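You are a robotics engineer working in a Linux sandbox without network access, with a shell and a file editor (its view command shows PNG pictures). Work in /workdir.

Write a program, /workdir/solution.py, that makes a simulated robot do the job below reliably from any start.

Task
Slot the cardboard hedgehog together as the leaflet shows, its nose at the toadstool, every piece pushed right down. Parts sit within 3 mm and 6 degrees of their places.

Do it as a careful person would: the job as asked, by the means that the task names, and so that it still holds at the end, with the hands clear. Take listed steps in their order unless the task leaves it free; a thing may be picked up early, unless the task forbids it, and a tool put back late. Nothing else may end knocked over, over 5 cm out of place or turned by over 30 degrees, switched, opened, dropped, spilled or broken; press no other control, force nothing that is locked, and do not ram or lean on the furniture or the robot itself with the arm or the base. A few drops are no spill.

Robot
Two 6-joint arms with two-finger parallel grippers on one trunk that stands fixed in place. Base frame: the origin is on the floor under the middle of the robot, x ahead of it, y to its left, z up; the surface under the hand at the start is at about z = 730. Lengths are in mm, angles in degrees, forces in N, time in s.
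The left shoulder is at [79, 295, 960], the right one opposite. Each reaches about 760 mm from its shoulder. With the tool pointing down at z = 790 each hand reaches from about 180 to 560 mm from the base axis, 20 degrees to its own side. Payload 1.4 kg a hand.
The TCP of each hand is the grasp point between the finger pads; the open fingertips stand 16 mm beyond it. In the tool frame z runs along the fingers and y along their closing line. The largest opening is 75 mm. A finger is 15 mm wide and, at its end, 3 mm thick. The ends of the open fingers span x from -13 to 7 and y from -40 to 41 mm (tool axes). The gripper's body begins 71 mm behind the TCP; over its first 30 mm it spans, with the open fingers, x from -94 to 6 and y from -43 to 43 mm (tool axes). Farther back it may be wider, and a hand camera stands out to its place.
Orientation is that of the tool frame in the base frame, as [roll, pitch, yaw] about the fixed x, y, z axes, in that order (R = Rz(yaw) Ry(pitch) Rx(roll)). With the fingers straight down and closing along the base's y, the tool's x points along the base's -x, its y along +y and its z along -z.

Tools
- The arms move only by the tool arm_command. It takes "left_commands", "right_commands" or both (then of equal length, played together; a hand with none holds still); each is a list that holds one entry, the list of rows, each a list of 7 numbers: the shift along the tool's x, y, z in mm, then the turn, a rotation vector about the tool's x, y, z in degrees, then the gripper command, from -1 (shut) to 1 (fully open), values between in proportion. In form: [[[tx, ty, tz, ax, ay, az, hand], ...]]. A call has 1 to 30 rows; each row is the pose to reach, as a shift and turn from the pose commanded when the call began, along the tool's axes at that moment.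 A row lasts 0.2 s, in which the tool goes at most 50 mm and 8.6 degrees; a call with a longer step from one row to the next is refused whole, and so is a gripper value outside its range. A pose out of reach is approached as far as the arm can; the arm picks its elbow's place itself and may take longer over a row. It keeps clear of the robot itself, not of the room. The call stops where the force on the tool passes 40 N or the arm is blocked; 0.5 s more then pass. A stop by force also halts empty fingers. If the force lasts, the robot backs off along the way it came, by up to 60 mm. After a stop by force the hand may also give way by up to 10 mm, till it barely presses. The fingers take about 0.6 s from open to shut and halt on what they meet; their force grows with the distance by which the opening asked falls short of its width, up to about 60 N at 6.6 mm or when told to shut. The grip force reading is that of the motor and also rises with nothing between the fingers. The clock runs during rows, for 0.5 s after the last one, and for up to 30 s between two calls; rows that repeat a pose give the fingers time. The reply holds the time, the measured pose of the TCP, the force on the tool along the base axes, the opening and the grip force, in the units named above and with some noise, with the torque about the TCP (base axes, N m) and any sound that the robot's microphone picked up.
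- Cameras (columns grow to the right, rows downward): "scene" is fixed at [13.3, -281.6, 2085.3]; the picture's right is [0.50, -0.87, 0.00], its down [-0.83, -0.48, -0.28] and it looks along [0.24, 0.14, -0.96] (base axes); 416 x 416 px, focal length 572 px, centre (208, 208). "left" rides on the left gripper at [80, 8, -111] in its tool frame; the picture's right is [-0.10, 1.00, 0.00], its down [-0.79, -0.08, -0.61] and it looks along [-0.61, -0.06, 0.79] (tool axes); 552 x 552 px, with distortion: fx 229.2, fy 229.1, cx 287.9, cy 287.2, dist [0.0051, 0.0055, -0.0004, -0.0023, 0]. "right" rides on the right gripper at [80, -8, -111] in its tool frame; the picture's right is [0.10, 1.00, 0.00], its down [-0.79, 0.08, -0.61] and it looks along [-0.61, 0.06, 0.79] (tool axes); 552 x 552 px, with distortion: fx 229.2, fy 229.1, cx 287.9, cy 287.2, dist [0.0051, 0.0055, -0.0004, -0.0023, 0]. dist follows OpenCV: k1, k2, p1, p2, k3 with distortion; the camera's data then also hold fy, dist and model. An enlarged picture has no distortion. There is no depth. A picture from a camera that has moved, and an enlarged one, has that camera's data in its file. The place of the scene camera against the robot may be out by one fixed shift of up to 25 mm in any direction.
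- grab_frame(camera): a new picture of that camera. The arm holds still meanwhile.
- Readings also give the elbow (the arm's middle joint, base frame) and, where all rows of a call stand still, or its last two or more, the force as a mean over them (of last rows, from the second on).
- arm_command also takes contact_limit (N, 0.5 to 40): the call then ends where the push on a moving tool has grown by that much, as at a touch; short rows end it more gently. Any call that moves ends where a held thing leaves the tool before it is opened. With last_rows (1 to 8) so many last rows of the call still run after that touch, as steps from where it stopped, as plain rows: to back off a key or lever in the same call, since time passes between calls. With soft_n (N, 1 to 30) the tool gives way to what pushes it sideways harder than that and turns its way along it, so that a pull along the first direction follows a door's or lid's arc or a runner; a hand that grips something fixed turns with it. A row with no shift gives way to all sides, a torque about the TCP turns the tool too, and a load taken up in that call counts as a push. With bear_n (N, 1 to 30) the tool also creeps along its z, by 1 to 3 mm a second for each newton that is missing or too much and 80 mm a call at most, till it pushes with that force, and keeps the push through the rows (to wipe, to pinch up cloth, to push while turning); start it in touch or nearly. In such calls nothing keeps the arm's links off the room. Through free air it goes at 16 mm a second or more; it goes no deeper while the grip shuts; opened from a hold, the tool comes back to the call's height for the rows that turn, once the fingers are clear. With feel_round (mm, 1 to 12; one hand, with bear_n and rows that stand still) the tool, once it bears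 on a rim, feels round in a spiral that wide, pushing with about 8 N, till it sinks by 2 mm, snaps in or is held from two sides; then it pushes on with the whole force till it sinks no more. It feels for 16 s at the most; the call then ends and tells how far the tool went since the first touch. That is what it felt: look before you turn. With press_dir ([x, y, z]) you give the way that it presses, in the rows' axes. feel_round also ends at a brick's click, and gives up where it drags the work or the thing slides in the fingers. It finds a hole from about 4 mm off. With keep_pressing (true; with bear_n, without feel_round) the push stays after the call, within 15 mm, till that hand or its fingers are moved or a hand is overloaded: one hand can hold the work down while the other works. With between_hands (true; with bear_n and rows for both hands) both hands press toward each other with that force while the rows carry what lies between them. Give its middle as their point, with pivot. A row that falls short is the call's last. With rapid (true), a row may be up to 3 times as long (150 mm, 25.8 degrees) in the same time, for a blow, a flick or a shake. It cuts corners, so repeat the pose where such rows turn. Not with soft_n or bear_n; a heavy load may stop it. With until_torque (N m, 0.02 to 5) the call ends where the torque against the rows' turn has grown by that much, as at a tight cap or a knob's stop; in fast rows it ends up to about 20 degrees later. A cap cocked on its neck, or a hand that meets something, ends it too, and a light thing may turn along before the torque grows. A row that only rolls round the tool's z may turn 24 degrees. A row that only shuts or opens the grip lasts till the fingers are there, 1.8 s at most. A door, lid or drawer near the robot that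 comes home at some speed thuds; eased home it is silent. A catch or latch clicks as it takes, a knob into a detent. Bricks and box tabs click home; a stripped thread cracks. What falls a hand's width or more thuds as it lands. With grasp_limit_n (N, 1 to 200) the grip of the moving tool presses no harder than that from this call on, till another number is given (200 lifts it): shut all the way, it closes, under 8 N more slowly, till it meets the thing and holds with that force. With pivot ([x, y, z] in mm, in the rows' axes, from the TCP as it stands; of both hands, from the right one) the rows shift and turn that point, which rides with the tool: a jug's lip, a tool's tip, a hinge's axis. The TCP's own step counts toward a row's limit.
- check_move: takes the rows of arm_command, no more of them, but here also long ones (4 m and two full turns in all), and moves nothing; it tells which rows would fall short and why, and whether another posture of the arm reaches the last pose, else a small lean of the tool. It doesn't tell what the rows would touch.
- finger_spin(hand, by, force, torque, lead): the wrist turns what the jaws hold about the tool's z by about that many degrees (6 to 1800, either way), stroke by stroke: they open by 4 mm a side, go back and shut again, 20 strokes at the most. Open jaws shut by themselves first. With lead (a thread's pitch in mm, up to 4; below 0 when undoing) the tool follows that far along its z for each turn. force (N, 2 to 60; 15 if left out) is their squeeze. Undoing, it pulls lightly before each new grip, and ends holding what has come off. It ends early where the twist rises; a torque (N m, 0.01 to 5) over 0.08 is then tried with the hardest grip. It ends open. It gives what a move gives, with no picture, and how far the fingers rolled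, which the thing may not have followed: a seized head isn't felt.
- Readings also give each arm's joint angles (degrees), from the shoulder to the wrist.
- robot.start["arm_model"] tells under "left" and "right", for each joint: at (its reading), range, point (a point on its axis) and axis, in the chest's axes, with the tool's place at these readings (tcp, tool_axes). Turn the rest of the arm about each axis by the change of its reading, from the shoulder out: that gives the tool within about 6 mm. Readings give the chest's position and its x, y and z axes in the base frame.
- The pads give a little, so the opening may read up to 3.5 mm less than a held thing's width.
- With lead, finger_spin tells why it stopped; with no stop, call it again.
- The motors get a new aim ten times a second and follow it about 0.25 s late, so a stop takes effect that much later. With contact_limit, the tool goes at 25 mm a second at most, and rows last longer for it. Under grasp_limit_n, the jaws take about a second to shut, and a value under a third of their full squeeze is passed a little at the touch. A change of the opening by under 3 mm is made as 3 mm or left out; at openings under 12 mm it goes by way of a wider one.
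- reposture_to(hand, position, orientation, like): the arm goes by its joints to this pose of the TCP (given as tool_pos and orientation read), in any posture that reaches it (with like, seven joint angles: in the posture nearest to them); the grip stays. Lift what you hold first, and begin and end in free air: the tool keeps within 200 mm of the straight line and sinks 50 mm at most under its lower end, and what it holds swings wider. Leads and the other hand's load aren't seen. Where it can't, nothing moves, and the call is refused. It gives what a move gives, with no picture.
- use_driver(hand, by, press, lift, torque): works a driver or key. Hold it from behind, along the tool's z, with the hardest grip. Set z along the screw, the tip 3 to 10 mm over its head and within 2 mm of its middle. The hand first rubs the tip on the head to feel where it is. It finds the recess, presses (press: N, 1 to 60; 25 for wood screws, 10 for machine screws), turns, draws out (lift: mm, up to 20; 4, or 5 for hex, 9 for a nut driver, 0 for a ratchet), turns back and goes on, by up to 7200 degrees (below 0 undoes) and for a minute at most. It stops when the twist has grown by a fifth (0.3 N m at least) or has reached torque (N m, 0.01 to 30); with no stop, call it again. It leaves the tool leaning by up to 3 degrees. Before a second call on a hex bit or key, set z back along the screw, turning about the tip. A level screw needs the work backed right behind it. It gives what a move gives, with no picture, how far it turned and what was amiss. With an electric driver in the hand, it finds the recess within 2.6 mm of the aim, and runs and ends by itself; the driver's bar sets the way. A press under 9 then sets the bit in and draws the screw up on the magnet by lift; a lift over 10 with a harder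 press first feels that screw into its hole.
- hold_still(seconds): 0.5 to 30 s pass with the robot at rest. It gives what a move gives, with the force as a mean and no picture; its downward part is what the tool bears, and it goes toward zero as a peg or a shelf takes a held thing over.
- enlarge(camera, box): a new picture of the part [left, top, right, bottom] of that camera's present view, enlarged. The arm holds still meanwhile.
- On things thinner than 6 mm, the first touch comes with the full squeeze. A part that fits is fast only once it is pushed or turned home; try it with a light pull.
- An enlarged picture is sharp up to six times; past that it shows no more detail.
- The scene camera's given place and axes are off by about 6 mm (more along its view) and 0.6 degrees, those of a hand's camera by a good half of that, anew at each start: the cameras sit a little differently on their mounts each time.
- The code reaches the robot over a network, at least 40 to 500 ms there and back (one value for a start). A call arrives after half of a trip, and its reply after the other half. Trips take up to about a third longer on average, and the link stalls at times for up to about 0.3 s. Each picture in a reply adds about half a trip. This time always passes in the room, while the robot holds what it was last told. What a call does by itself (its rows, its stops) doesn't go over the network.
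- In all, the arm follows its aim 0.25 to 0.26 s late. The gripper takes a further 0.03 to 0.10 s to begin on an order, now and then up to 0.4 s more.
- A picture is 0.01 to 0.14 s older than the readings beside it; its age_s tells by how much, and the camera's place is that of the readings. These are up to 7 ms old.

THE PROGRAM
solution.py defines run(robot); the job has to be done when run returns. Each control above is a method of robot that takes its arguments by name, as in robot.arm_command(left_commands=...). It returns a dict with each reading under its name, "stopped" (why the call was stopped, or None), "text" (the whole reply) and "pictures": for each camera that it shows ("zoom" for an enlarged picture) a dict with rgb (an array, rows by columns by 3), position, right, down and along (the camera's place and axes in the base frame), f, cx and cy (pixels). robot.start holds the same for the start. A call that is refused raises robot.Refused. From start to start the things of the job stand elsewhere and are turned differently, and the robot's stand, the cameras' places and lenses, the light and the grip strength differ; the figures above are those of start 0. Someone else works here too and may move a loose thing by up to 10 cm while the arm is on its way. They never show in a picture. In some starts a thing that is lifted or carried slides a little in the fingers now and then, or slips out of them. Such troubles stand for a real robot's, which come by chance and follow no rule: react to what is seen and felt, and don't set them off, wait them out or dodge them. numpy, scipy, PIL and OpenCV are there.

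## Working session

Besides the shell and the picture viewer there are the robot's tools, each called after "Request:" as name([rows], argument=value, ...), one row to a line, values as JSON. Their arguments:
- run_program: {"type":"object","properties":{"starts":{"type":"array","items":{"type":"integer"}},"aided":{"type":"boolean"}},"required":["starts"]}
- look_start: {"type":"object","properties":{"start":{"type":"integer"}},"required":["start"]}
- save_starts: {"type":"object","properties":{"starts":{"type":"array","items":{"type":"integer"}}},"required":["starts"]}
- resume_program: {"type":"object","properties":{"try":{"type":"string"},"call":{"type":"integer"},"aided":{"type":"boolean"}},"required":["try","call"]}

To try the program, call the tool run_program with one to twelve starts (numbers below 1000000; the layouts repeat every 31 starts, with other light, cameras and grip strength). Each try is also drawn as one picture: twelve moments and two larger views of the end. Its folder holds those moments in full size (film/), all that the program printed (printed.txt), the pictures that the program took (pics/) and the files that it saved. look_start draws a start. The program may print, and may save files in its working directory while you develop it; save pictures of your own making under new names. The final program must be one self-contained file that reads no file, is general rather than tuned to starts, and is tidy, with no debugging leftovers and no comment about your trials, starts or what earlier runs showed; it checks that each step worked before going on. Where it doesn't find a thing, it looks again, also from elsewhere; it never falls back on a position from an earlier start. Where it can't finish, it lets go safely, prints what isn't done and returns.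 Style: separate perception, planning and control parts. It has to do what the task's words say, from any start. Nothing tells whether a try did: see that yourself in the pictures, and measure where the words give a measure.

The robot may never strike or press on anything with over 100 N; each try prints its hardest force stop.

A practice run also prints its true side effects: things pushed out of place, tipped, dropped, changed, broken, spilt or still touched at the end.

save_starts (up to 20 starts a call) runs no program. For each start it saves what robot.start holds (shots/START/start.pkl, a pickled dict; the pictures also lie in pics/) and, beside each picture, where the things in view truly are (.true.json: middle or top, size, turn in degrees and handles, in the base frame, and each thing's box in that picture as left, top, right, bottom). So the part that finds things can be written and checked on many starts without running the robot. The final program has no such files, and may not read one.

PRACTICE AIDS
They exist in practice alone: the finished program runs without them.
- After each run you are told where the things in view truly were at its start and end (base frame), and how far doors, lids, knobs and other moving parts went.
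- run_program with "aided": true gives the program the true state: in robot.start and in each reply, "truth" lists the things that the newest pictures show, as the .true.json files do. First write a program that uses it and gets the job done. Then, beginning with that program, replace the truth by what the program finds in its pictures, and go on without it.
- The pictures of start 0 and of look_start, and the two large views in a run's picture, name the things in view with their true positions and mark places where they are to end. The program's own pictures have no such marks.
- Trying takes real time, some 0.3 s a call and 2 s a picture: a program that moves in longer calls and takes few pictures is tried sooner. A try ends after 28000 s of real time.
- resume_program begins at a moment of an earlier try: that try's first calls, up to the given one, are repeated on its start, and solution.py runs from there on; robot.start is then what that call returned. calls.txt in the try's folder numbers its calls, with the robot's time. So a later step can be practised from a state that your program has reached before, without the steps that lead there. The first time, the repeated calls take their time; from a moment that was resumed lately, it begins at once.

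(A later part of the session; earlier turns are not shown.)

View /workdir/runs/035_start500030/film.png

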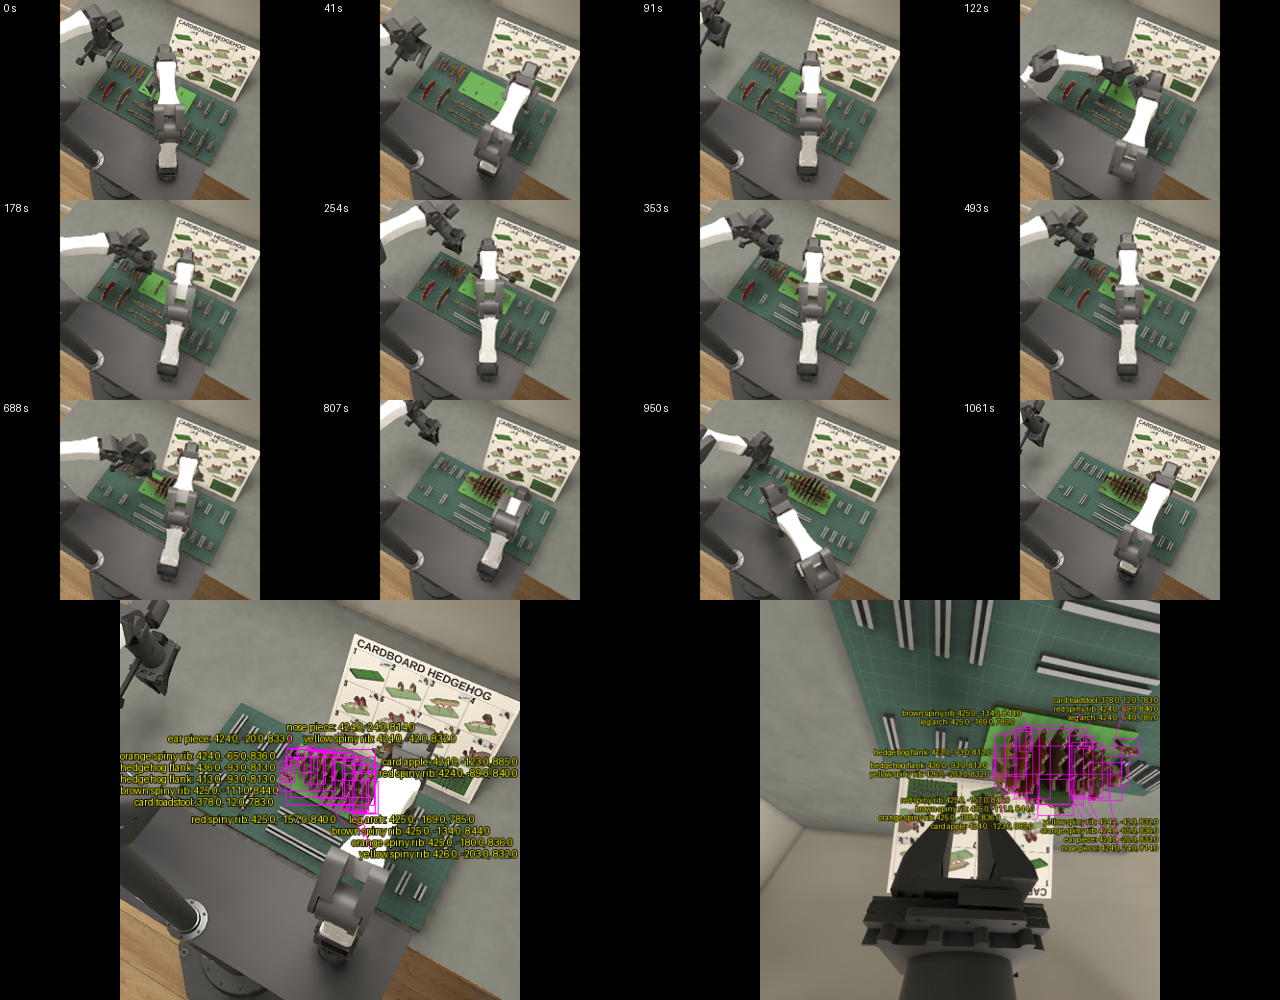

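```bash
cd /workdir; wc -l dev/c[0-9]_*.py dev/h.py dev/t3.py; cat dev/mk.sh dev/h.py dev/t3.py
```

```text
  152 dev/c1_geom.py
  169 dev/c2_kit.py
  471 dev/c3_see.py
  220 dev/c4_plan.py
  217 dev/c5_arm.py
  441 dev/c6_build.py
   17 dev/c7_run.py
   50 dev/h.py
   19 dev/t3.py
 1756 total
#!/bin/bash
cd /workdir; cat dev/c[0-9]_*.py "$@" > solution.py; python3 -m py_compile solution.py
import pickle, glob, os, time, sys
np.set_printoptions(suppress=True,linewidth=170)
class Tap:
    def __init__(s,robot,n=0): s.r=robot; s.n=n; s.start=robot.start; s.Refused=robot.Refused
    def __getattr__(s,name):
        if name.startswith('__') or name=='r': raise AttributeError(name)
        f=getattr(s.r,name)
        def g(**k):
            s.n+=1
            return f(**k)
        return g
    def __getstate__(s): return dict(n=s.n)
def checkpoint(name,tap,state):
    import copyreg
    for c in list(globals().values()):
        if isinstance(c,type) and c.__module__==Tap.__module__: pass
    class P(pickle.Pickler):
        def persistent_id(self,o):
            if isinstance(o,type) and globals().get(o.__name__) is o: return ('cls',o.__name__)
            if isinstance(o,Slab):
                for k,v in SHAPES.items():
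                    if v is o: return ('shape',k)
    P(open(f'ck_{name}.pkl','wb')).dump((tap,state)); LOG('CK',name,'call',tap.n)
def restore(robot,path):
    class U(pickle.Unpickler):
        def persistent_load(self,p): return globals()[p[1]] if p[0]=='cls' else SHAPES[p[1]]
    tap,state=U(open(path,'rb')).load(); tap.r=robot; tap.start=robot.start; tap.Refused=robot.Refused
    return tap,state
OUT={}
def keep(name,v,extra=None):
    OUT[name]=dict(rgb=v.rgb.astype(np.uint8),pose=v.pose,focal=v.focal,centre=v.centre,dist=v.distortion,extra=extra)
def plain(o):
    if isinstance(o,Slab): return ('slab',o.outline,o.half*2)
    if isinstance(o,dict): return {k:plain(v) for k,v in o.items()}
    if isinstance(o,(list,tuple)): return [plain(v) for v in o]
    return o
def dump(): pickle.dump(plain(OUT),open('out.pkl','wb'))
View0={}
def watch(o,point,size):
    px=View0[o.side].project(np.array(point))[0]; h=size*229/np.linalg.norm(point-View0[o.side].pose[:3,3])/2
    return o.zoom([px[0]-h,px[1]-h,px[0]+h,px[1]+h])
KP=np.radians([80,80,80,10,10,10])*1000
def give(a,q,hand,point,force):
    tool,J=a.chain.forward(q)
    M=np.cross(np.asarray(point)-hand[:3,3],force)
    return (np.degrees(J[:3].T@np.asarray(force,float))+J[3:].T@M)/KP
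_LF=[]
def LOG(*a):
    if not _LF: _LF.append(open('log.txt','w'))
    print(*[str(x).replace('np.int64','').replace('np.float64','') for x in a],file=_LF[0],flush=True)

_run=run
_fill=Builder.fill
def _f(self,seats):
    checkpoint(str(sum(p.seated for p in self.scene.pieces)),self.arms[0].robot,self)
    return _fill(self,seats)
Builder.fill=_f
def run(robot):
  try:
    if RESUME:
        robot,b=restore(robot,RESUME)
        todo=[seats[k:] for seats in LEAFLET for k in range(len(seats))]
        for seats in todo[sum(p.seated for p in b.scene.pieces):LAST]: b.fill(seats)
        b.withdraw()
    else: _run(Tap(robot))
  finally:
    dump(); sys.stdout.flush()
RESUME=None
LAST=99
```

```bash
cd /workdir; cat dev/c1_geom.py dev/c2_kit.py
```

```text
"""Slots the cardboard hedgehog together on its plinth, in the order of the leaflet.

Lengths are in mm, angles in degrees, forces in N. Poses are 4x4 matrices in the kit frame: its
origin lies on the mat under the middle of the plinth, y points to the nose and z up.
"""
from collections import namedtuple
from contextlib import suppress
from itertools import permutations

import cv2
import numpy as np
from scipy.ndimage import gaussian_filter1d
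from scipy.optimize import linear_sum_assignment
from scipy.spatial.transform import Rotation

# ======================================================================================
# Geometry
# ======================================================================================


def turn(vector):
    """The rotation matrix of a rotation vector."""
    return cv2.Rodrigues(np.radians(np.asarray(vector, float)))[0]


def turn_of(matrix):
    """The rotation vector of a rotation matrix, or of each in a stack."""
    return Rotation.from_matrix(matrix.reshape(-1, 3, 3)).as_rotvec(degrees=True).reshape(matrix.shape[:-1])


def pose(position=(0, 0, 0), rotation=(0, 0, 0)):
    """A pose from a position and a rotation vector or matrix."""
    rotation = np.asarray(rotation, float)
    result = np.eye(4)
    result[:3, :3] = turn(rotation) if rotation.ndim == 1 else rotation
    result[:3, 3] = position
    return result


def squared_up(matrix):
    """The rotation nearest to a matrix of rounded numbers."""
    u, _, v = np.linalg.svd(np.asarray(matrix, float))
    return u @ v


def inverse(a):
    return pose(-a[:3, :3].T @ a[:3, 3], a[:3, :3].T)


def carry(a, points):
    """Points taken from a pose's frame to the outer one; a stack of poses gives a stack of point sets."""
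    shift = a[:3, 3] if a.ndim == 2 else a[..., None, :3, 3]
    return np.asarray(points, float) @ np.swapaxes(a[..., :3, :3], -1, -2) + shift


def nudged(a, step):
    """The pose shifted and turned about its own origin, along the outer frame's axes."""
    return pose(a[:3, 3] + step[:3], turn(step[3:]) @ a[:3, :3])


def raised(a, height):
    return pose((0, 0, height)) @ a


def gap(a, b):
    """The step with which nudged() takes a to b; either may be a stack of poses."""
    rotation = b[..., :3, :3] @ np.swapaxes(a[..., :3, :3], -1, -2)
    return np.concatenate([b[..., :3, 3] - a[..., :3, 3], turn_of(rotation)], -1)


def between(a, b, share):
    return nudged(a, gap(a, b) * share)


def same_spot(a, b):
    return np.linalg.norm(a[:3, 3] - b[:3, 3]) < 20


def samples(a, b, spacing, margin):
    """Points along the line from a to b, and its direction at each."""
    a, b = np.asarray(a, float), np.asarray(b, float)
    length = np.linalg.norm(b - a)
    margin = min(margin, 0.35 * length)
    count = max(1, round((length - 2 * margin) / spacing))
    along = margin + (np.arange(count) + 0.5) / count * (length - 2 * margin)
    direction = (b - a) / length
    return a + along[:, None] * direction, np.tile(direction, (count, 1))


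def joined(parts):
    return tuple(np.concatenate(column) for column in zip(*parts))


def loop_samples(corners, spacing, margin):
    return joined([samples(a, b, spacing, margin) for a, b in zip(corners, np.roll(corners, -1, 0))])


def rectangle(x, y, half_x, half_y, z):
    return np.array([[x - half_x, y - half_y, z], [x + half_x, y - half_y, z],
                     [x + half_x, y + half_y, z], [x - half_x, y + half_y, z]], float)


class Chain:
    """The kinematics of one arm in the base frame. Joint angles and poses may come in stacks."""

    def __init__(self, start, side):
        model = start["arm_model"][side]
        self.used = [i for i, axis in enumerate(model["axis"]) if np.linalg.norm(axis) > 0.5]
        chest = pose(start["chest position"], squared_up(np.transpose(start["chest axes"])))
        self.home = np.array(model["at"])[self.used]
        self.limits = np.array(model["range"])[self.used]
        self.tool = chest @ pose(model["tcp"], squared_up(np.transpose(model["tool_axes"])))
        self.points = carry(chest, np.array(model["point"])[self.used])
        axes = np.array(model["axis"])[self.used] @ chest[:3, :3].T
        self.axes = axes / np.linalg.norm(axes, axis=1)[:, None]
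        self.twists = np.zeros((6, 4, 4))
        for twist, axis, point in zip(self.twists, self.axes, self.points):
            twist[:3, :3], twist[:3, 3] = np.cross(np.eye(3), axis), np.cross(point, axis)

    def links(self, joints):
        """The tool's pose, and each joint's axis and a point on it."""
        angles = np.radians(joints - self.home)[..., None, None]
        motions = np.eye(4) + np.sin(angles) * self.twists + (1 - np.cos(angles)) * (self.twists @ self.twists)
        for k in range(1, 6):
            motions[..., k, :, :] = motions[..., k - 1, :, :] @ motions[..., k, :, :]
        axes = (motions[..., :3, :3] @ self.axes[..., None])[..., 0]
        points = (motions[..., :3, :3] @ self.points[..., None])[..., 0] + motions[..., :3, 3]
        return motions[..., 5, :, :] @ self.tool, axes, points

    def forward(self, joints):
        """The tool's pose, and how it moves for a degree of each joint."""
        tool, axes, points = self.links(joints)
        shifts = np.radians(np.cross(axes, tool[..., None, :3, 3] - points))
        return tool, np.swapaxes(np.concatenate([shifts, axes], -1), -1, -2)

    def solve(self, goal, joints, limits):
        """The joint angles within limits that come nearest to a pose, and by how much they miss it."""
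        weight = np.array([1, 1, 1, 3, 3, 3.0])
        joints = np.broadcast_to(joints, goal.shape[:-2] + (6,))
        for _ in range(25):
            tool, jacobian = self.forward(joints)
            miss = gap(tool, goal) * weight
            if np.abs(miss).max() < 0.005:
                break
            jacobian = jacobian * weight[:, None]
            pull = (miss[..., None, :] @ jacobian)[..., 0, :]
            stuck = ((joints <= limits[:, 0]) & (pull < 0)) | ((joints >= limits[:, 1]) & (pull > 0))
            damping = np.eye(6) * (0.02 + 1e4 * stuck[..., None])
            step = np.linalg.solve(np.swapaxes(jacobian, -1, -2) @ jacobian + damping, pull[..., None])[..., 0]
            step *= 20 / np.maximum(np.abs(step).max(-1, keepdims=True), 20)
            joints = np.clip(joints + step, limits[:, 0], limits[:, 1])
        return joints, np.abs(miss).max(-1)
# ======================================================================================
# The kit: shapes of the pieces and where the leaflet puts them
# ======================================================================================

CARD = 5.0
PLINTH_TOP = 18.0
RIB_SLOTS = [80.5 - 23 * k for k in range(9)]
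LEG_SLOTS = [46.0, -69.0]
NOSE_SLOT = 123.0
FLANK_SIDE = 11.0
TOADSTOOL_SLOT = (-46.0, 112.0)
FINGER_FACE = 6.5
FINGER_OUTLINE = [(1.0, 12.3), (2.3, 12.3), (7.3, -14.5), (17.9, -40)]


class Slab:
    """A flat shape: an outline in its x-z plane, counter-clockwise, with a thickness along its y."""

    def __init__(self, outline, thickness=CARD):
        self.outline = np.array(outline, float)
        self.half = thickness / 2
        (left, bottom), (right, top) = self.outline.min(0), self.outline.max(0)
        self.low, self.high = np.array([left, -self.half, bottom]), np.array([right, self.half, top])
        self._corner = np.array([left, bottom]) - 15
        mask = np.zeros(np.ceil([2 * (top - bottom) + 60, 2 * (right - left) + 60]).astype(int), np.uint8)
        cv2.fillPoly(mask, [np.round((self.outline - self._corner) * 32).astype(np.int32)], 1, shift=4)
        self._distance = (cv2.distanceTransform(1 - mask, cv2.DIST_L2, 5) - cv2.distanceTransform(mask, cv2.DIST_L2, 5)) / 2

    def beside(self, points):
        """How far points lie outside the outline (negative inside), exact up to 15 mm."""
        return read_at(self._distance, (points[..., ::2] - self._corner) * 2)

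    def distance(self, points):
        return np.maximum(self.beside(points), np.abs(points[..., 1]) - self.half)

    def rim_points(self, spacing):
        """Points around the outline, in the middle plane."""
        corners = np.insert(self.outline, 1, 0, axis=1)
        return np.r_[corners, loop_samples(corners, spacing, 0)[0]]

    def face_points(self, spacing, margin):
        """A lattice of points in the middle plane, at least 'margin' inside the outline."""
        x, z = np.meshgrid(np.arange(self.low[0], self.high[0], spacing), np.arange(self.low[2], self.high[2], spacing))
        points = np.stack([x.ravel(), 0 * x.ravel(), z.ravel()], 1)
        return points[self.beside(points) < -margin]


def block(length, thickness, height):
    return Slab([(-length / 2, 0), (length / 2, 0), (length / 2, height), (-length / 2, height)], thickness)


def slot(x, mouth, end):
    """The corners of a slot with a flared mouth, for an outline that runs counter-clockwise."""
    way = np.sign(end - mouth)
    side = [(5.0, mouth), (2.8, mouth + 4.2 * way), (2.8, end)]
    return [(x - way * dx, z) for dx, z in side] + [(x + way * dx, z) for dx, z in side[::-1]]


def mirrored(half):
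    return list(half) + [(-x, z) for x, z in half[::-1] if x > 0]


def arc(x, z, radius, angles):
    return [(x + radius * np.cos(a), z + radius * np.sin(a)) for a in np.radians(angles)]


def rib(radius, notch=()):
    spines = [arc(0, 4, radius - 11 * (k % 2), [10 * k])[0] for k in range(9)]
    return Slab(mirrored(slot(FLANK_SIDE, 0, 16) + [(radius - 10, 0)] + spines + list(notch or [(0, radius - 7)])))


SHAPES = {
    "leg arch": Slab(mirrored([(10, 26), (16, 11), (20, 11), (20, 3.5), (22.2, 0), (37.8, 0), (40, 3.5), (40, 11),
                               (44, 11), (42, 33), (26, 57)] + slot(FLANK_SIDE, 57, 45))),
    "flank": Slab([(-104, 0)] + slot(LEG_SLOTS[1], 0, 12) + slot(LEG_SLOTS[0], 0, 12) + [(100, 0), (134, 16), (134, 26)]
                  + slot(NOSE_SLOT, 26, 18) + [(110, 26), (90, 46)] + [c for y in RIB_SLOTS for c in slot(y, 46, 32)]
                  + [(-111, 46), (-120, 36), (-120, 14)]),
    "brown rib": rib(74, notch=[(2.8, 69), (2.8, 57)]),
    "red rib": rib(66),
    "orange rib": rib(58),
    "yellow rib": rib(50),
    "nose": Slab(mirrored(slot(FLANK_SIDE, 0, 11) + [(20, 0), (22, 15), (17, 29), (7, 35)])),
    "ears": Slab(mirrored(slot(FLANK_SIDE, 0, 14) + [(24, 0), (28, 22)] + arc(21, 41, 10, np.linspace(-80, 188, 13)))),
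    "toadstool": Slab(mirrored([(4.4, 0), (7, 3.5), (7, 11), (9, 11), (6, 33)] + arc(0, 33, 19, np.linspace(0, 90, 7))[:-1] + [(0, 52)])),
    "apple": Slab(mirrored(slot(11.5, 0, 10) + [(21, 0), (21, 6)] + [(28 * x, 27 + 30 * z) for x, z in arc(0, 0, 1, range(-30, 76, 15))]
                           + [(2, 56), (2, 66)])),
}
COLOURS = {"leg arch": (119, 102, 73), "flank": (92, 84, 62), "brown rib": (66, 50, 35), "red rib": (96, 36, 29),
           "orange rib": (123, 71, 29), "yellow rib": (93, 75, 23), "nose": (40, 40, 37), "ears": (102, 65, 68),
           "toadstool": (100, 48, 41), "apple": (41, 66, 34)}

PLINTH = block(130, 270, PLINTH_TOP)
PLINTH_COLOUR = (102, 172, 82)
PLINTH_EDGES = joined([loop_samples(rectangle(0, 0, 65, 135, PLINTH_TOP), 3.5, 10),
                       loop_samples(rectangle(*TOADSTOOL_SLOT, 2.8, 7.25, PLINTH_TOP)[::-1], 2.2, 1.3)]
                      + [loop_samples(rectangle(x, y, 10.25, 2.8, PLINTH_TOP)[::-1], 2.2, 1.3)
                         for x in (-30, 30) for y in LEG_SLOTS])
MESH = 20
GRID = joined([samples((x, y, 0.2), (x + dx, y + dy, 0.2), 5.5, 2) for x in range(-260, 141, MESH)
               for y in range(-400, 401, MESH) for dx, dy in ((MESH, 0), (0, MESH))])


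def unblocked(eye, points, blockers, margin):
    """Which points the eye sees past the blockers, (slab, pose) pairs grown by a margin."""
    free = np.ones(len(points), bool)
    for slab, place in blockers:
        back = inverse(place)
        origin = carry(back, eye)
        rays = carry(back, points) - origin
        rays[np.abs(rays) < 1e-9] = 1e-9
        grown = np.array([margin, max(margin, 0.2 - slab.half), margin])
        a, b = (slab.low - grown - origin) / rays, (slab.high + grown - origin) / rays
        enter, leave = np.maximum(np.minimum(a, b).max(1), 0), np.minimum(np.maximum(a, b).min(1), 1)
        hit = np.flatnonzero((leave > enter) & free)
        if len(hit):
            shares = enter[hit, None] + (leave - enter)[hit, None] * np.linspace(0, 1, 16)
            free[hit] = slab.beside(origin + shares[..., None] * rays[hit, None]).min(1) > margin
    return free


def hand_parts(hand, opening):
    """The gripper as slabs: layers of the two wedge-shaped fingers, and the body."""
    parts = [(slab, hand @ pose((0, sign * (opening / 2 + y), 0))) for slab, y in FINGER_LAYERS for sign in (1, -1)]
    return parts + [(HAND_BODY, hand)]


def finger_layer(inner, outer, tip):
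    return Slab([(7, -72), (7, tip), (tip - 22, tip), (-62, -40), (-62, -72)], outer - inner), (inner + outer) / 2


FINGER_LAYERS = [finger_layer(0, 4, 16), finger_layer(4, 7.5, 4), finger_layer(7.5, 13, -13),
                 finger_layer(13, 21, -26), finger_layer(21, 33, -40)]
HAND_BODY = Slab([(8, -135), (8, -66), (-94, -66), (-94, -135)], 104)



def hand_points(opening):
    """Points all over the fingers, the gripper's body and the camera."""
    points = []
    for z in np.arange(16, -70, -4.0):
        outer = np.interp(-z, [-16, 9, 19, 31, 45, 70], [3, 7, 12, 18, 27, 36])
        for x in np.linspace(max(z - 22, -62), 7, 4 + int(16 - z) // 6):
            points += [(x, sign * (opening / 2 + y), z) for sign in (1, -1) for y in (0, outer)]
    for slab in (HAND_BODY, HAND_CAMERA):
        lattice = np.stack(np.meshgrid(*np.linspace(slab.low, slab.high, 8).T), -1).reshape(-1, 3)
        points += list(lattice[((lattice == slab.low) | (lattice == slab.high)).any(1)])
    return np.array(points)


DECK = (block(344, 1000, 372), pose((0, 0, 500)))
HAND_CAMERA = Slab([(104, -150), (104, -94), (8, -94), (8, -150)], 64)
HOLDER_HEIGHT = 13.0
HOLDER_LENGTHS = {"leg arch": 80, "flank": 180, "nose": 37, "ears": 43, "toadstool": 20, "apple": 40}
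HOLDERS = {name: block(HOLDER_LENGTHS.get(name, 60), 18, HOLDER_HEIGHT) for name in SHAPES}

Seat = namedtuple("Seat", "name pose depth")


def seat(name, x, y, z, depth, yaw=0):
    """A piece's place in the hedgehog, and how deep it has to be pushed down to get there."""
    return Seat(name, pose((x, y, z), (0, 0, yaw)), depth)


LEAFLET = ([[seat("leg arch", 0, y, 7, 11) for y in LEG_SLOTS],
            [seat("flank", x, 0, 40, 24, 90) for x in (FLANK_SIDE, -FLANK_SIDE)]]
           + [[seat(colour + " rib", 0, RIB_SLOTS[k], 56, 30) for k in (4 - out, 5 + out)]
              for out, colour in enumerate(("brown", "red", "orange", "yellow"))]
           + [[seat("nose", 0, NOSE_SLOT, 47, 19)], [seat("ears", 0, RIB_SLOTS[0], 58, 28)],
              [seat("toadstool", *TOADSTOOL_SLOT, 7, 11, 90)], [seat("apple", 0, -23, 103, 26, 90)]])
```

```bash
cd /workdir; cat dev/c3_see.py
```

```text
# ======================================================================================
# Perception
# ======================================================================================


class View:
    """A picture with its lens; 'pose' is where the camera stood in the kit frame."""

    def __init__(self, picture):
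        self.rgb = np.asarray(picture["rgb"], np.float32)
        axes = np.transpose([picture["right"], picture["down"], picture["along"]])
        self.reported = pose(picture["position"], squared_up(axes))
        self.pose = self.reported
        self.focal = np.array([picture["f"], picture.get("fy", picture["f"])])
        self.centre = np.array([picture["cx"], picture["cy"]]) - 0.5
        self.distortion = np.array(picture.get("dist", np.zeros(5)), float)
        self.size = np.array(self.rgb.shape[1::-1])
        self.smooth = cv2.GaussianBlur(self.rgb, (0, 0), 1.2)

    def tint(self, gains):
        self.rgb, self.smooth = self.rgb * gains, self.smooth * gains

    def project(self, points, camera=None):
        """The pixels of points, and whether they lie in front of the lens."""
        local = carry(inverse(self.pose if camera is None else camera), points)
        depth = np.maximum(local[..., 2], 1.0)
        x, y = local[..., 0] / depth, local[..., 1] / depth
        k1, k2, p1, p2, k3 = self.distortion
        r2 = np.minimum(x * x + y * y, 6.0)
        radial = 1 + r2 * (k1 + r2 * (k2 + r2 * k3))
        bent = np.stack([x * radial + 2 * p1 * x * y + p2 * (r2 + 2 * x * x),
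                         y * radial + p1 * (r2 + 2 * y * y) + 2 * p2 * x * y], -1)
        return bent * self.focal + self.centre, (local[..., 2] > 20) & (r2 < 4.5)

    def inside(self, pixels, margin):
        return ((pixels > margin) & (pixels < self.size - 1 - margin)).all(-1)

    def colours(self, points, sharp=False):
        """The colours at points; black for those out of view."""
        pixels, ahead = self.project(points.reshape(-1, 3))
        colours = read_at(self.rgb if sharp else self.smooth, pixels) * (ahead & self.inside(pixels, 0))[:, None]
        return colours.reshape(points.shape)


def read_at(image, pixels):
    """The image's values at an array of pixels."""
    flat = np.asarray(pixels, np.float32).reshape(-1, 2)
    grid = np.zeros((len(flat) // 256 + 1, 256, 2), np.float32)
    grid.reshape(-1, 2)[:len(flat)] = flat
    values = cv2.remap(image, grid, None, cv2.INTER_LINEAR, borderMode=cv2.BORDER_REPLICATE)
    return values.reshape(-1, *image.shape[2:])[:len(flat)].reshape(pixels.shape[:-1] + image.shape[2:])


class Probes:
    """Colour profiles across projected edge samples; their offsets grow towards the edge's left."""
    PAD = 10

    def __init__(self, view, points, directions, reach, along=2):
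        pixels, ahead = view.project(points)
        tangent = view.project(points + 0.1 * directions)[0] - pixels
        tangent /= np.linalg.norm(tangent, axis=1)[:, None] + 1e-9
        self.index = np.flatnonzero(ahead & view.inside(pixels, reach + 3))
        self.points, self.pixels, tangent = points[self.index], pixels[self.index], tangent[self.index]
        self.normal = tangent[:, ::-1] * [1, -1]
        half = int(np.ceil(2 * reach)) + self.PAD
        self.offsets = np.arange(-half, half + 1) / 2
        across = self.pixels[:, None] + self.offsets[:, None] * self.normal[:, None]
        self.colours = np.mean([read_at(view.rgb, across + k * tangent[:, None]) for k in range(-along, along + 1)], 0)

    @staticmethod
    def slope(profiles):
        return 2 * gaussian_filter1d(profiles, 2.0, axis=1, order=1, mode="nearest")

    def best(self, score, peak):
        """The pixel of each profile's highest score, centred on the top of 'peak' there, and that score."""
        rows = np.arange(len(score))
        at = score[:, self.PAD:-self.PAD].argmax(1) + self.PAD
        strength = np.where((at > self.PAD) & (at < len(self.offsets) - self.PAD - 1), score[rows, at], 0)
        for _ in range(2):
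            at = at + np.stack([peak[rows, at + k] for k in (-1, 0, 1)]).argmax(0) - 1
        before, top, after = (peak[rows, at + k] for k in (-1, 0, 1))
        fine = np.clip(0.5 * (before - after) / np.minimum(before - 2 * top + after, -1e-9), -1, 1)
        return self.pixels + (self.offsets[at] + 0.5 * fine)[:, None] * self.normal, strength

    def steps(self):
        """Steps from dark to bright."""
        green = self.colours[..., 1]
        slope = self.slope(green) / (green.mean(1, keepdims=True) + 15)
        return self.best(slope, slope)

    def lines(self):
        """Thin bright lines."""
        bright = self.colours.sum(2)
        slope = self.slope(bright) / (bright.mean(1, keepdims=True) + 20)
        ridge = -2 * np.gradient(slope, axis=1)
        return self.best(ridge - 0.5 * np.abs(slope), ridge)

    def borders(self, colour, shading):
        """Places where a material of this colour ends; 'shading' weighs a change of brightness."""
        change = self.slope(self.colours) / (0.5 * (colour + self.colours.mean(1, keepdims=True)) + 15)
        change = colour_size(change, shading)
        member = likeness(self.colours, colour, shading)
        return self.best((np.roll(member, -5, 1) - np.roll(member, 5, 1)) * np.sqrt(change), change)


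def colour_size(change, shading):
    """The size of a relative change of colour, with the change of brightness weighted apart."""
    level = change.mean(-1)
    return np.sqrt(((change - level[..., None]) ** 2).sum(-1) + (shading * level) ** 2)


def likeness(colours, colour, shading):
    """From 1 for the same material down to 0."""
    return np.exp(-0.5 * (colour_size(np.log((colours + 15) / (colour + 15)), shading) / 0.16) ** 2)


def robust_fit(residuals, count, scale, spread, start=None, rounds=5):
    """Gauss-Newton with a Cauchy loss of the given scale, held to zero by priors of the given spread.
    Gives the parameters, the residuals and the parameters' covariance."""
    x = np.zeros(count) if start is None else np.array(start, float)
    prior = np.diag(1 / np.square(spread)) if np.ndim(spread) == 1 else np.linalg.inv(spread)
    r = residuals(x)
    jacobian = np.stack([(residuals(x + 0.01 * unit) - r) / 0.01 for unit in np.eye(count)], 1)
    for _ in range(rounds):
        weighted = jacobian.T / (1 + (r / scale) ** 2) / scale ** 2
        information = weighted @ jacobian + prior
        x = x - np.linalg.solve(information, weighted @ r + prior @ x)
        r = residuals(x)
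    return x, r, np.linalg.inv(information)


def is_plinth(rgb):
    red, green, blue = np.moveaxis(rgb, -1, 0)
    return (green > 1.2 * red) & (green > 1.45 * blue) & (green > 45)


def is_mat(rgb):
    red, green, blue = np.moveaxis(rgb, -1, 0)
    return (green > 1.1 * red) & (blue > 0.85 * red) & (green < 1.6 * blue) & (green > 20)


def is_ground(rgb):
    return is_plinth(rgb) | is_mat(rgb)


Fix = namedtuple("Fix", "camera plinth spread rim_count grid_count rim_agreement grid_agreement")


def slid(place, step):
    """A pose shifted by step[:2] on the mat and turned by step[2]."""
    return nudged(place, np.array([step[0], step[1], 0, 0, 0, step[2]]))


def level(place):
    """The pose on the mat that is nearest to a pose."""
    return slid(np.eye(4), [*place[:2, 3], np.degrees(np.arctan2(place[1, 0], place[0, 0]))])


def lattice(low, high, spacing, z):
    """Points in rows and columns on a level plane."""
    x, y = np.meshgrid(np.arange(low[0], high[0], spacing), np.arange(low[1], high[1], spacing))
    return np.stack([x, y, np.full_like(x, z, float)], -1)


def patches(mask, points):
    """For each connected patch of a mask over a lattice: the pose of its long axis, its length and its width."""
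    count, labels = cv2.connectedComponents(mask.astype(np.uint8))
    for label in range(1, count):
        middle, sides, angle = cv2.minAreaRect(points[labels == label, :2].astype(np.float32))
        yield pose((*middle, 0), (0, 0, angle if sides[0] > sides[1] else angle + 90)), max(sides), min(sides)


def spot_plinth(view, near):
    """The rough pose at which the plinth covers most green and least mat, turned as little as may be from 'near'."""
    points = lattice(near[:2, 3] - 400, near[:2, 3] + 400, 4, PLINTH_TOP)
    colours = view.colours(points)
    evidence = is_plinth(colours).astype(np.float32) - is_mat(colours)
    offsets, found = lattice((-152, -152), (153, 153), 4, 0), []
    for yaw in range(-90, 90, 4):
        rotation = turn((0, 0, yaw)) @ near[:3, :3]
        footprint = (np.abs(offsets @ rotation) <= PLINTH.high).all(-1).astype(np.float32)
        score = cv2.filter2D(evidence, -1, footprint / footprint.sum(), borderType=cv2.BORDER_CONSTANT)
        score -= np.linalg.norm(points - near[:3, 3], axis=-1) / 5000 + abs(yaw) / 3000
        found.append((score.max(), pose(points.reshape(-1, 3)[score.argmax()] * (1, 1, 0), rotation)))
    return max(found, key=lambda entry: entry[0])[1]


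def white_balance(view):
    """The gains that undo a camera's colour cast, from a view whose pose is given from the bare plinth."""
    colours = view.colours(lattice((-50, -110), (50, 110), 5, PLINTH_TOP))
    return np.float32(PLINTH_COLOUR / np.median(colours[is_plinth(colours)], axis=0))


def grid_crossing(view):
    """The crossing of the mat's lines that lies nearest to the origin."""
    points = lattice((-160, -200), (100, 200), 0.5, 0)
    colours = view.colours(points, sharp=True)
    bright = np.log(colours.sum(-1) + 30).astype(np.float32)
    on_mat = cv2.erode(is_mat(view.colours(points)).astype(np.uint8), np.ones((15, 15)))
    lines = (bright - cv2.GaussianBlur(bright, (0, 0), 5)) * on_mat
    phases = [lines.sum(axis).reshape(-1, 2 * MESH).sum(0).argmax() / 2 for axis in (0, 1)]
    return (np.array(phases) + MESH / 2) % MESH - MESH / 2


def agreement(directions, fitting):
    """The share of edge samples that fit, in the direction where it is worse. A few samples count for little."""
    along_x = np.abs(directions[:, 0]) > 0.5
    return min((fitting[part].sum() + 6) / (part.sum() + 6) for part in (along_x, ~along_x))


def fit_camera(view, guess, doubt, plinth, spread, blockers, use_grid=True):
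    """Fits a view's pose to the mat's grid and the plinth's edges, and the plinth's pose along with it.
    The guess may be out by 'doubt' mm on the mat, the plinth by the standard errors 'spread' (x, y, turn)."""
    view.pose, eye = guess, guess[:3, 3]
    rim = [a[unblocked(eye, carry(plinth, PLINTH_EDGES[0]), blockers, 2.0 + min(spread[0], 1))] for a in PLINTH_EDGES]
    distance = np.linalg.norm(GRID[0] - eye, axis=1)
    line_spacing = view.focal[0] * MESH * eye[2] / distance / np.linalg.norm(np.cross(GRID[0] - eye, GRID[1]), axis=1)
    near = (distance < min(1.7 * view.focal[0], 520)) & (line_spacing > 7) & use_grid
    near[near] = unblocked(eye, GRID[0][near], [*blockers, (PLINTH, plinth)], 2.5)
    grid = [a[near] for a in GRID]
    to_pixels = view.focal[0] / max(eye[2], 150)
    reaches = [r for r in (30, 18, 10, 6, 3.5) if r < 1.6 * doubt + 3 * spread[0]] + [2.2, 1.3]
    priors = np.r_[np.array([1, 1, 1, 0.25, 0.25, 0.25]) * max(doubt, 2) / 3, spread]
    step = np.zeros(9)
    for reach in reaches:
        place = slid(plinth, step[6:])
        edges = Probes(view, carry(place, rim[0]), rim[1] @ place[:3, :3].T, max(reach * to_pixels, 2))
        found, strength = edges.steps()
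        on_rim = (strength > 0.035) & is_plinth(read_at(view.smooth, found + 3 * edges.normal))
        rim_points, seen = rim[0][edges.index][on_rim], [(found[on_rim], edges.normal[on_rim])]
        wanted = slice(None) if min(reach, doubt) < 7 else slice(0)
        lines = Probes(view, grid[0][wanted], grid[1][wanted], max(min(reach, doubt, 6) * to_pixels, 2))
        found, strength = lines.lines()
        on_mat = is_mat(read_at(view.smooth, found + 2 * lines.normal)) & is_mat(read_at(view.smooth, found - 2 * lines.normal))
        on_grid = (strength > 0.008) & on_mat
        found, normal = joined(seen + [(found[on_grid], lines.normal[on_grid])])

        def residuals(s):
            points = np.r_[carry(slid(plinth, s[6:]), rim_points), lines.points[on_grid]]
            return ((view.project(points, nudged(guess, s[:6]))[0] - found) * normal).sum(1)

        step, r, covariance = robust_fit(residuals, 9, max(0.3, reach * to_pixels / 7), priors, step)
        view.pose = nudged(guess, step[:6])
    on_rim[on_rim], on_grid[on_grid] = np.split(np.abs(r) < 0.7, [len(rim_points)])
    bare = on_rim | np.all([is_ground(read_at(view.smooth, edges.pixels + k * edges.normal)) for k in (-7, -3, 3)], 0)
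    return Fix(view.pose, slid(plinth, step[6:]), np.sqrt(np.diag(covariance)[6:]), on_rim.sum(), on_grid.sum(),
               agreement(rim[1][edges.index][bare], on_rim[bare]), agreement(grid[1][lines.index][on_mat], on_grid[on_mat]))


def is_sound(fix):
    return fix.rim_agreement > 0.6 and fix.grid_agreement > 0.35 and fix.grid_count + 0.7 * fix.rim_count > 30


def camera_by_plinth(view, guess, doubt, plinth):
    """Fits a view's pose to the plinth alone, wherever in the picture that is."""
    view.pose = guess
    camera = plinth @ inverse(spot_plinth(view, plinth)) @ guess
    for reach in (doubt, doubt, 6):
        fix = fit_camera(view, camera, reach, plinth, np.full(3, 0.01), [], use_grid=False)
        camera = fix.camera
    return fix


def locate_camera(view, doubt, plinth, spread, blockers):
    """Finds a view's pose and the plinth's; gives None if the picture doesn't tell them. When the plinth
    is not where it was expected, either the camera is further out than thought or the plinth was moved."""
    guess = view.pose
    fix = fit_camera(view, guess, doubt, plinth, spread, blockers)
    if not is_sound(fix):
        camera = camera_by_plinth(view, guess, max(doubt, 8), plinth).camera
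        moved = level(guess @ inverse(camera) @ plinth)
        others = [fit_camera(view, guess, doubt, moved, np.array([3, 3, 1.0]), blockers)] if doubt < 12 else []
        if np.linalg.norm(gap(guess, camera)[:3]) < 20 + 3 * doubt:
            others.insert(0, fit_camera(view, camera, 3, plinth, spread, blockers))
        LOG('   again', [(f.rim_count, f.grid_count, round(f.rim_agreement, 2), round(f.grid_agreement, 2)) for f in [fix]+others])
        by_grid = fix if doubt < 8 and fix.grid_count > 100 and fix.grid_agreement > 0.6 else None
        fix = next((other for other in others if is_sound(other) and other.rim_count > fix.rim_count + 20 and other.grid_count > 60), by_grid)
    view.pose = fix.camera if fix else guess
    return fix


def finger_edges(opening):
    """Samples on the outer outlines of both fingers, as a hand's own camera sees them."""
    parts = []
    for sign in (1, -1):
        corners = [(FINGER_FACE, sign * (opening / 2 + y), z) for y, z in FINGER_OUTLINE][::sign]
        parts += [samples(a, b, spacing, 0.1 * np.linalg.norm(np.subtract(a, b)))
                  for a, b, spacing in zip(corners, corners[1:], (0.15, 1.2, 1.2)[::sign])]
    return joined(parts)


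def locate_fingers(shots, guess):
    """The hand's pose in its camera's frame, from pictures of the fingers at known openings."""
    step, spread = np.zeros(6), np.array([4, 4, 8, 0.4, 0.4, 0.4])
    for reach in (9, 5, 2.5, 1.2, 0.8):
        seen = []
        for view, opening in shots:
            view.pose = inverse(nudged(guess, step))
            points, directions = finger_edges(opening)
            pixels = reach * view.focal[0] / 145
            probes = Probes(view, points, directions, pixels, along=1)
            found, strength = probes.steps()
            good = strength > 0.03
            seen.append((view, probes.points[good], found[good], probes.normal[good]))
        step, r, _ = robust_fit(
            lambda s: np.concatenate([((view.project(points, inverse(nudged(guess, s)))[0] - found) * normal).sum(1)
                                      for view, points, found, normal in seen]),
            6, max(0.5, pixels / 5), spread, step)
    return nudged(guess, step), np.sum(np.abs(r) < 1.0) / sum(len(finger_edges(w)[0]) for _, w in shots)


def piece_edges(slab, eye, spacing):
    """The outline samples of a piece as an eye in its frame sees them, the material on their left:
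    those that bound its near face, and those that bound its cut edge against the background."""
    near = 1.0 if eye[1] > 0 else -1.0
    corners = np.insert(slab.outline, 1, 0, axis=1)
    ahead = np.roll(corners, -1, 0) - corners
    facing = (np.cross(ahead, (0, -1, 0)) * (eye - corners)).sum(1) > 0
    front, back = np.array([0, near * slab.half, 0]), np.array([0, -near * slab.half, 0])
    face, cut = [], []
    for k, (a, b) in enumerate(zip(corners, corners + ahead)):
        if abs(eye[1]) > slab.half + 2:
            face.append(samples(a + front, b + front, spacing, 0.7))
        elif facing[k]:
            cut.append(samples(b + front, a + front, spacing, 0.7))
        if facing[k]:
            cut.append(samples(a + back, b + back, spacing, 0.7))
        if facing[k] != facing[k - 1] and np.cross(ahead[k - 1], ahead[k])[1] < 0:
            ends = (a + front, a + back) if facing[k] else (a + back, a + front)
            cut.append(samples(*ends, 0.8, 0.8))
    result = []
    for parts in (face, cut):
        points, directions = joined(parts) if parts else (np.zeros((0, 3)), np.zeros((0, 3)))
        towards = (eye - points) / np.linalg.norm(eye - points, axis=1)[:, None]
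        clear = unblocked(eye, points + 1.5 * towards, [(slab, np.eye(4))], -0.3)
        clear &= np.linalg.norm(np.cross(directions, towards), axis=1) > 0.3
        result.append((points[clear], -near * directions[clear]))
    return result


def material_colour(view, points, directions, inset):
    """The typical colour a little way in from edge samples."""
    probes = Probes(view, points, directions, inset, along=0)
    if len(probes.points) < 4:
        return None
    return np.median(read_at(view.smooth, probes.pixels + inset * probes.normal), axis=0)


def locate_piece(slab, sights, guess, spread):
    """Fits a piece's pose to its outline in pictures, given as (view, blockers) pairs. 'spread' tells how
    far it may be from the guess, along and about its own axes through its middle.
    Gives the pose and the share of the expected outline found in each picture."""
    middle = pose((slab.low + slab.high) / 2)
    placed = lambda s: guess @ middle @ pose(s[:3], s[3:]) @ inverse(middle)
    size = np.linalg.norm(slab.high - slab.low) / 2
    doubt = 2.5 * (max(spread[:3]) + size * np.radians(max(spread[3:])))
    step = np.zeros(6)
    for reach in [r for r in (16, 10, 6, 3.5, 2.2) if r < doubt] + [1.4, 0.9, 0.9]:
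        place, seen, expected = placed(step), [], []
        for number, (view, blockers) in enumerate(sights):
            eye = carry(inverse(place), view.pose[:3, 3])
            distance = np.linalg.norm(eye - middle[:3, 3])
            to_pixels = view.focal[0] / distance
            slant = abs(eye[1]) / distance
            expected.append(0)
            for (points, directions), is_face in zip(piece_edges(slab, eye, max(1.5, 3 / to_pixels)), (True, False)):
                width = 2 * slab.half * np.sqrt(1 - slant ** 2) if not is_face else 30 * slant
                if width * to_pixels < 4 or (not is_face and reach > 4 and slant > 0.3):
                    continue
                world, along = carry(place, points), directions @ place[:3, :3].T
                free = unblocked(view.pose[:3, 3], world, blockers, 1.0)
                colour = material_colour(view, world[free], along[free], min(width / 2, max(3.0, reach)) * to_pixels)
                if colour is None:
                    continue
                pixels = max(2.0, (reach if slant > 0.3 else min(reach, 2.2)) * to_pixels)
                probes = Probes(view, world[free], along[free], pixels, along=1)
                found, strength = probes.borders(colour, 0.45 if is_face else 0.15)
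                good = strength > 0.06
                expected[-1] += len(good)
                weight = 1 / max(0.4, pixels / 5, 0.15 * to_pixels)
                seen.append((view, points[free][probes.index][good], found[good], weight * probes.normal[good], number))
        if sum(len(s[1]) for s in seen) < 10:
            return guess, [0.0] * len(sights)
        step, r, _ = robust_fit(
            lambda s: np.concatenate([((view.project(carry(placed(s), points))[0] - found) * normal).sum(1)
                                      for view, points, found, normal, _ in seen]),
            6, 1.0, np.array(spread, float), step)
    source = np.concatenate([np.full(len(s[1]), s[4]) for s in seen])
    shares = [np.sum(np.abs(r[source == k]) < 2) / max(count, 10) for k, count in enumerate(expected)]
    LOG.last = seen, r
    return placed(step), shares


def find_footprints(views, known):
    """Patches of the mat that no view shows bare, apart from the known things: (pose, length, width) of each."""
    points = lattice((-300, -420), (180, 420), 1, 10)
    bare = np.zeros(points.shape[:2], bool)
    for view in views:
        colours = view.colours(points)
        mat_colour = np.median(colours[is_mat(colours)], axis=0)
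        bare |= is_mat(colours) & (likeness(colours, mat_colour, 0.08) > 0.9)
    bare = cv2.morphologyEx(bare.astype(np.uint8), cv2.MORPH_OPEN, np.ones((3, 3)))
    _, labels, sizes, _ = cv2.connectedComponentsWithStats(bare)
    mat = np.zeros_like(bare)
    cv2.fillConvexPoly(mat, cv2.convexHull(cv2.findNonZero((bare * (sizes[labels, 4] > 3000)).astype(np.uint8))), 1)
    covered = cv2.morphologyEx(cv2.erode(mat, np.ones((9, 9))) & ~bare, cv2.MORPH_OPEN, np.ones((7, 7)))
    found = [(place, length, width) for place, length, width in patches(covered, points) if 12 < length < 290 and 8 < width < 50]
    return [patch for patch in found if all(slab.distance(carry(inverse(at), raised(patch[0], 6)[:3, 3])) > 3 for slab, at in known)]


def outline_scores(name, places, views):
    """How well a piece at each of some nearby places matches the pictures: of its colour inside, of others outside."""
    shape = SHAPES[name]
    points, directions = loop_samples(np.insert(shape.outline, 1, 0, axis=1), 4, 1.5)
    outward = np.cross(directions, (0, -1, 0))
    usable = (points[:, 2] > 0.55 * shape.high[2]) & (shape.beside(points - 2.5 * outward) < -1.5) & (shape.beside(points + 3 * outward) > 2)
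    points, outward = points[usable], outward[usable]
    scores = []
    for view in views:
        eye = carry(inverse(places[len(places) // 2]), view.pose[:3, 3])
        if abs(eye[1]) < 0.15 * np.linalg.norm(eye):
            continue
        near = np.array([0, np.sign(eye[1]) * shape.half, 0])
        beyond = np.where(((eye - points) * outward).sum(1, keepdims=True) > 0, -near, near)
        inside, outside = (view.colours(carry(places, part), sharp=True)
                           for part in (points + near - 2.5 * outward, points + beyond + 3 * outward))
        colour = np.median(inside, axis=1, keepdims=True)
        match = (likeness(inside, colour, 0.3) * (1 - likeness(outside, colour, 0.3)) * outside.any(-1)).mean(1)
        scores.append(match * likeness(colour[:, 0], np.array(COLOURS[name]), 0.15))
    return np.sort(scores + [np.zeros(len(places))] * 3, axis=0)[-3:].mean(0)


def seen_through(name, places, views):
    """For a piece at each of some places, at how many points of its face a picture shows the mat instead."""
    points = carry(places, SHAPES[name].face_points(3, 1.5))
    return np.any([is_mat(view.colours(points)) for view in views], 0).sum(-1)


def match_piece(name, footprint, views):
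    """The score of a piece that stands on a footprint, and its pose there. The wrong way round, it would hide bare mat."""
    place, length, width = footprint
    left, right = SHAPES[name].low[0], SHAPES[name].high[0]
    if abs(length - (right - left)) > 35:
        return 0, place
    ways = []
    for yaw in range(0, 180 if left == -right else 360, 180 if length > 1.5 * width else 90):
        standing = place @ pose(rotation=(0, 0, yaw)) @ pose((-(left + right) / 2, 0, 0))
        nearby = np.array([standing @ pose((x, y, 0)) for x in range(-8, 9, 2) for y in (-2, 0, 2)])
        scores = outline_scores(name, nearby, views)
        if left != -right:  # The footprint of a lopsided piece misses its middle.
            standing = nearby[scores.argmax() // 3 * 3 + 1]
        ways.append((scores.max() * np.exp(-seen_through(name, nearby, views).min() / 20), scores.max(), standing))
    return max(ways, key=lambda way: way[0])[1:]


def recognise(names, sights, known, last_seen):
    """Finds the named pieces standing on the mat, apart from the known things; gives (name, pose) of each.
    In doubt a piece is where it was last seen. Its holder tells most exactly how it stands."""
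    views = [view for view, _ in sights]
    table = [{name: match_piece(name, footprint, views) for name in set(names)} for footprint in find_footprints(views, known)]
    scores = np.array([[row[name][0] for name in names] for row in table]).reshape(-1, len(names))
    stayed = np.array([[any(seen == name and same_spot(place, row[name][1]) for seen, place in last_seen) for name in names]
                       for row in table]).reshape(scores.shape)
    pairs = zip(*linear_sum_assignment(scores * (1 + 2 * stayed), maximize=True))
    rough = [(names[k], table[i][names[k]][1]) for i, k in pairs if scores[i, k] > 0.12]
    found = []
    for name, place in rough:
        things = known + [(SHAPES[n], p) for n, p in rough] + [(HOLDERS[n], p) for n, p in rough if p is not place]
        spread = [1.5, 1, 0.1, 0.1, 0.1, min(1.5, 60 / HOLDERS[name].high[0])]
        found.append((name, locate_piece(HOLDERS[name], [(view, things + hands) for view, hands in sights], place, spread)[0]))
    return found
```

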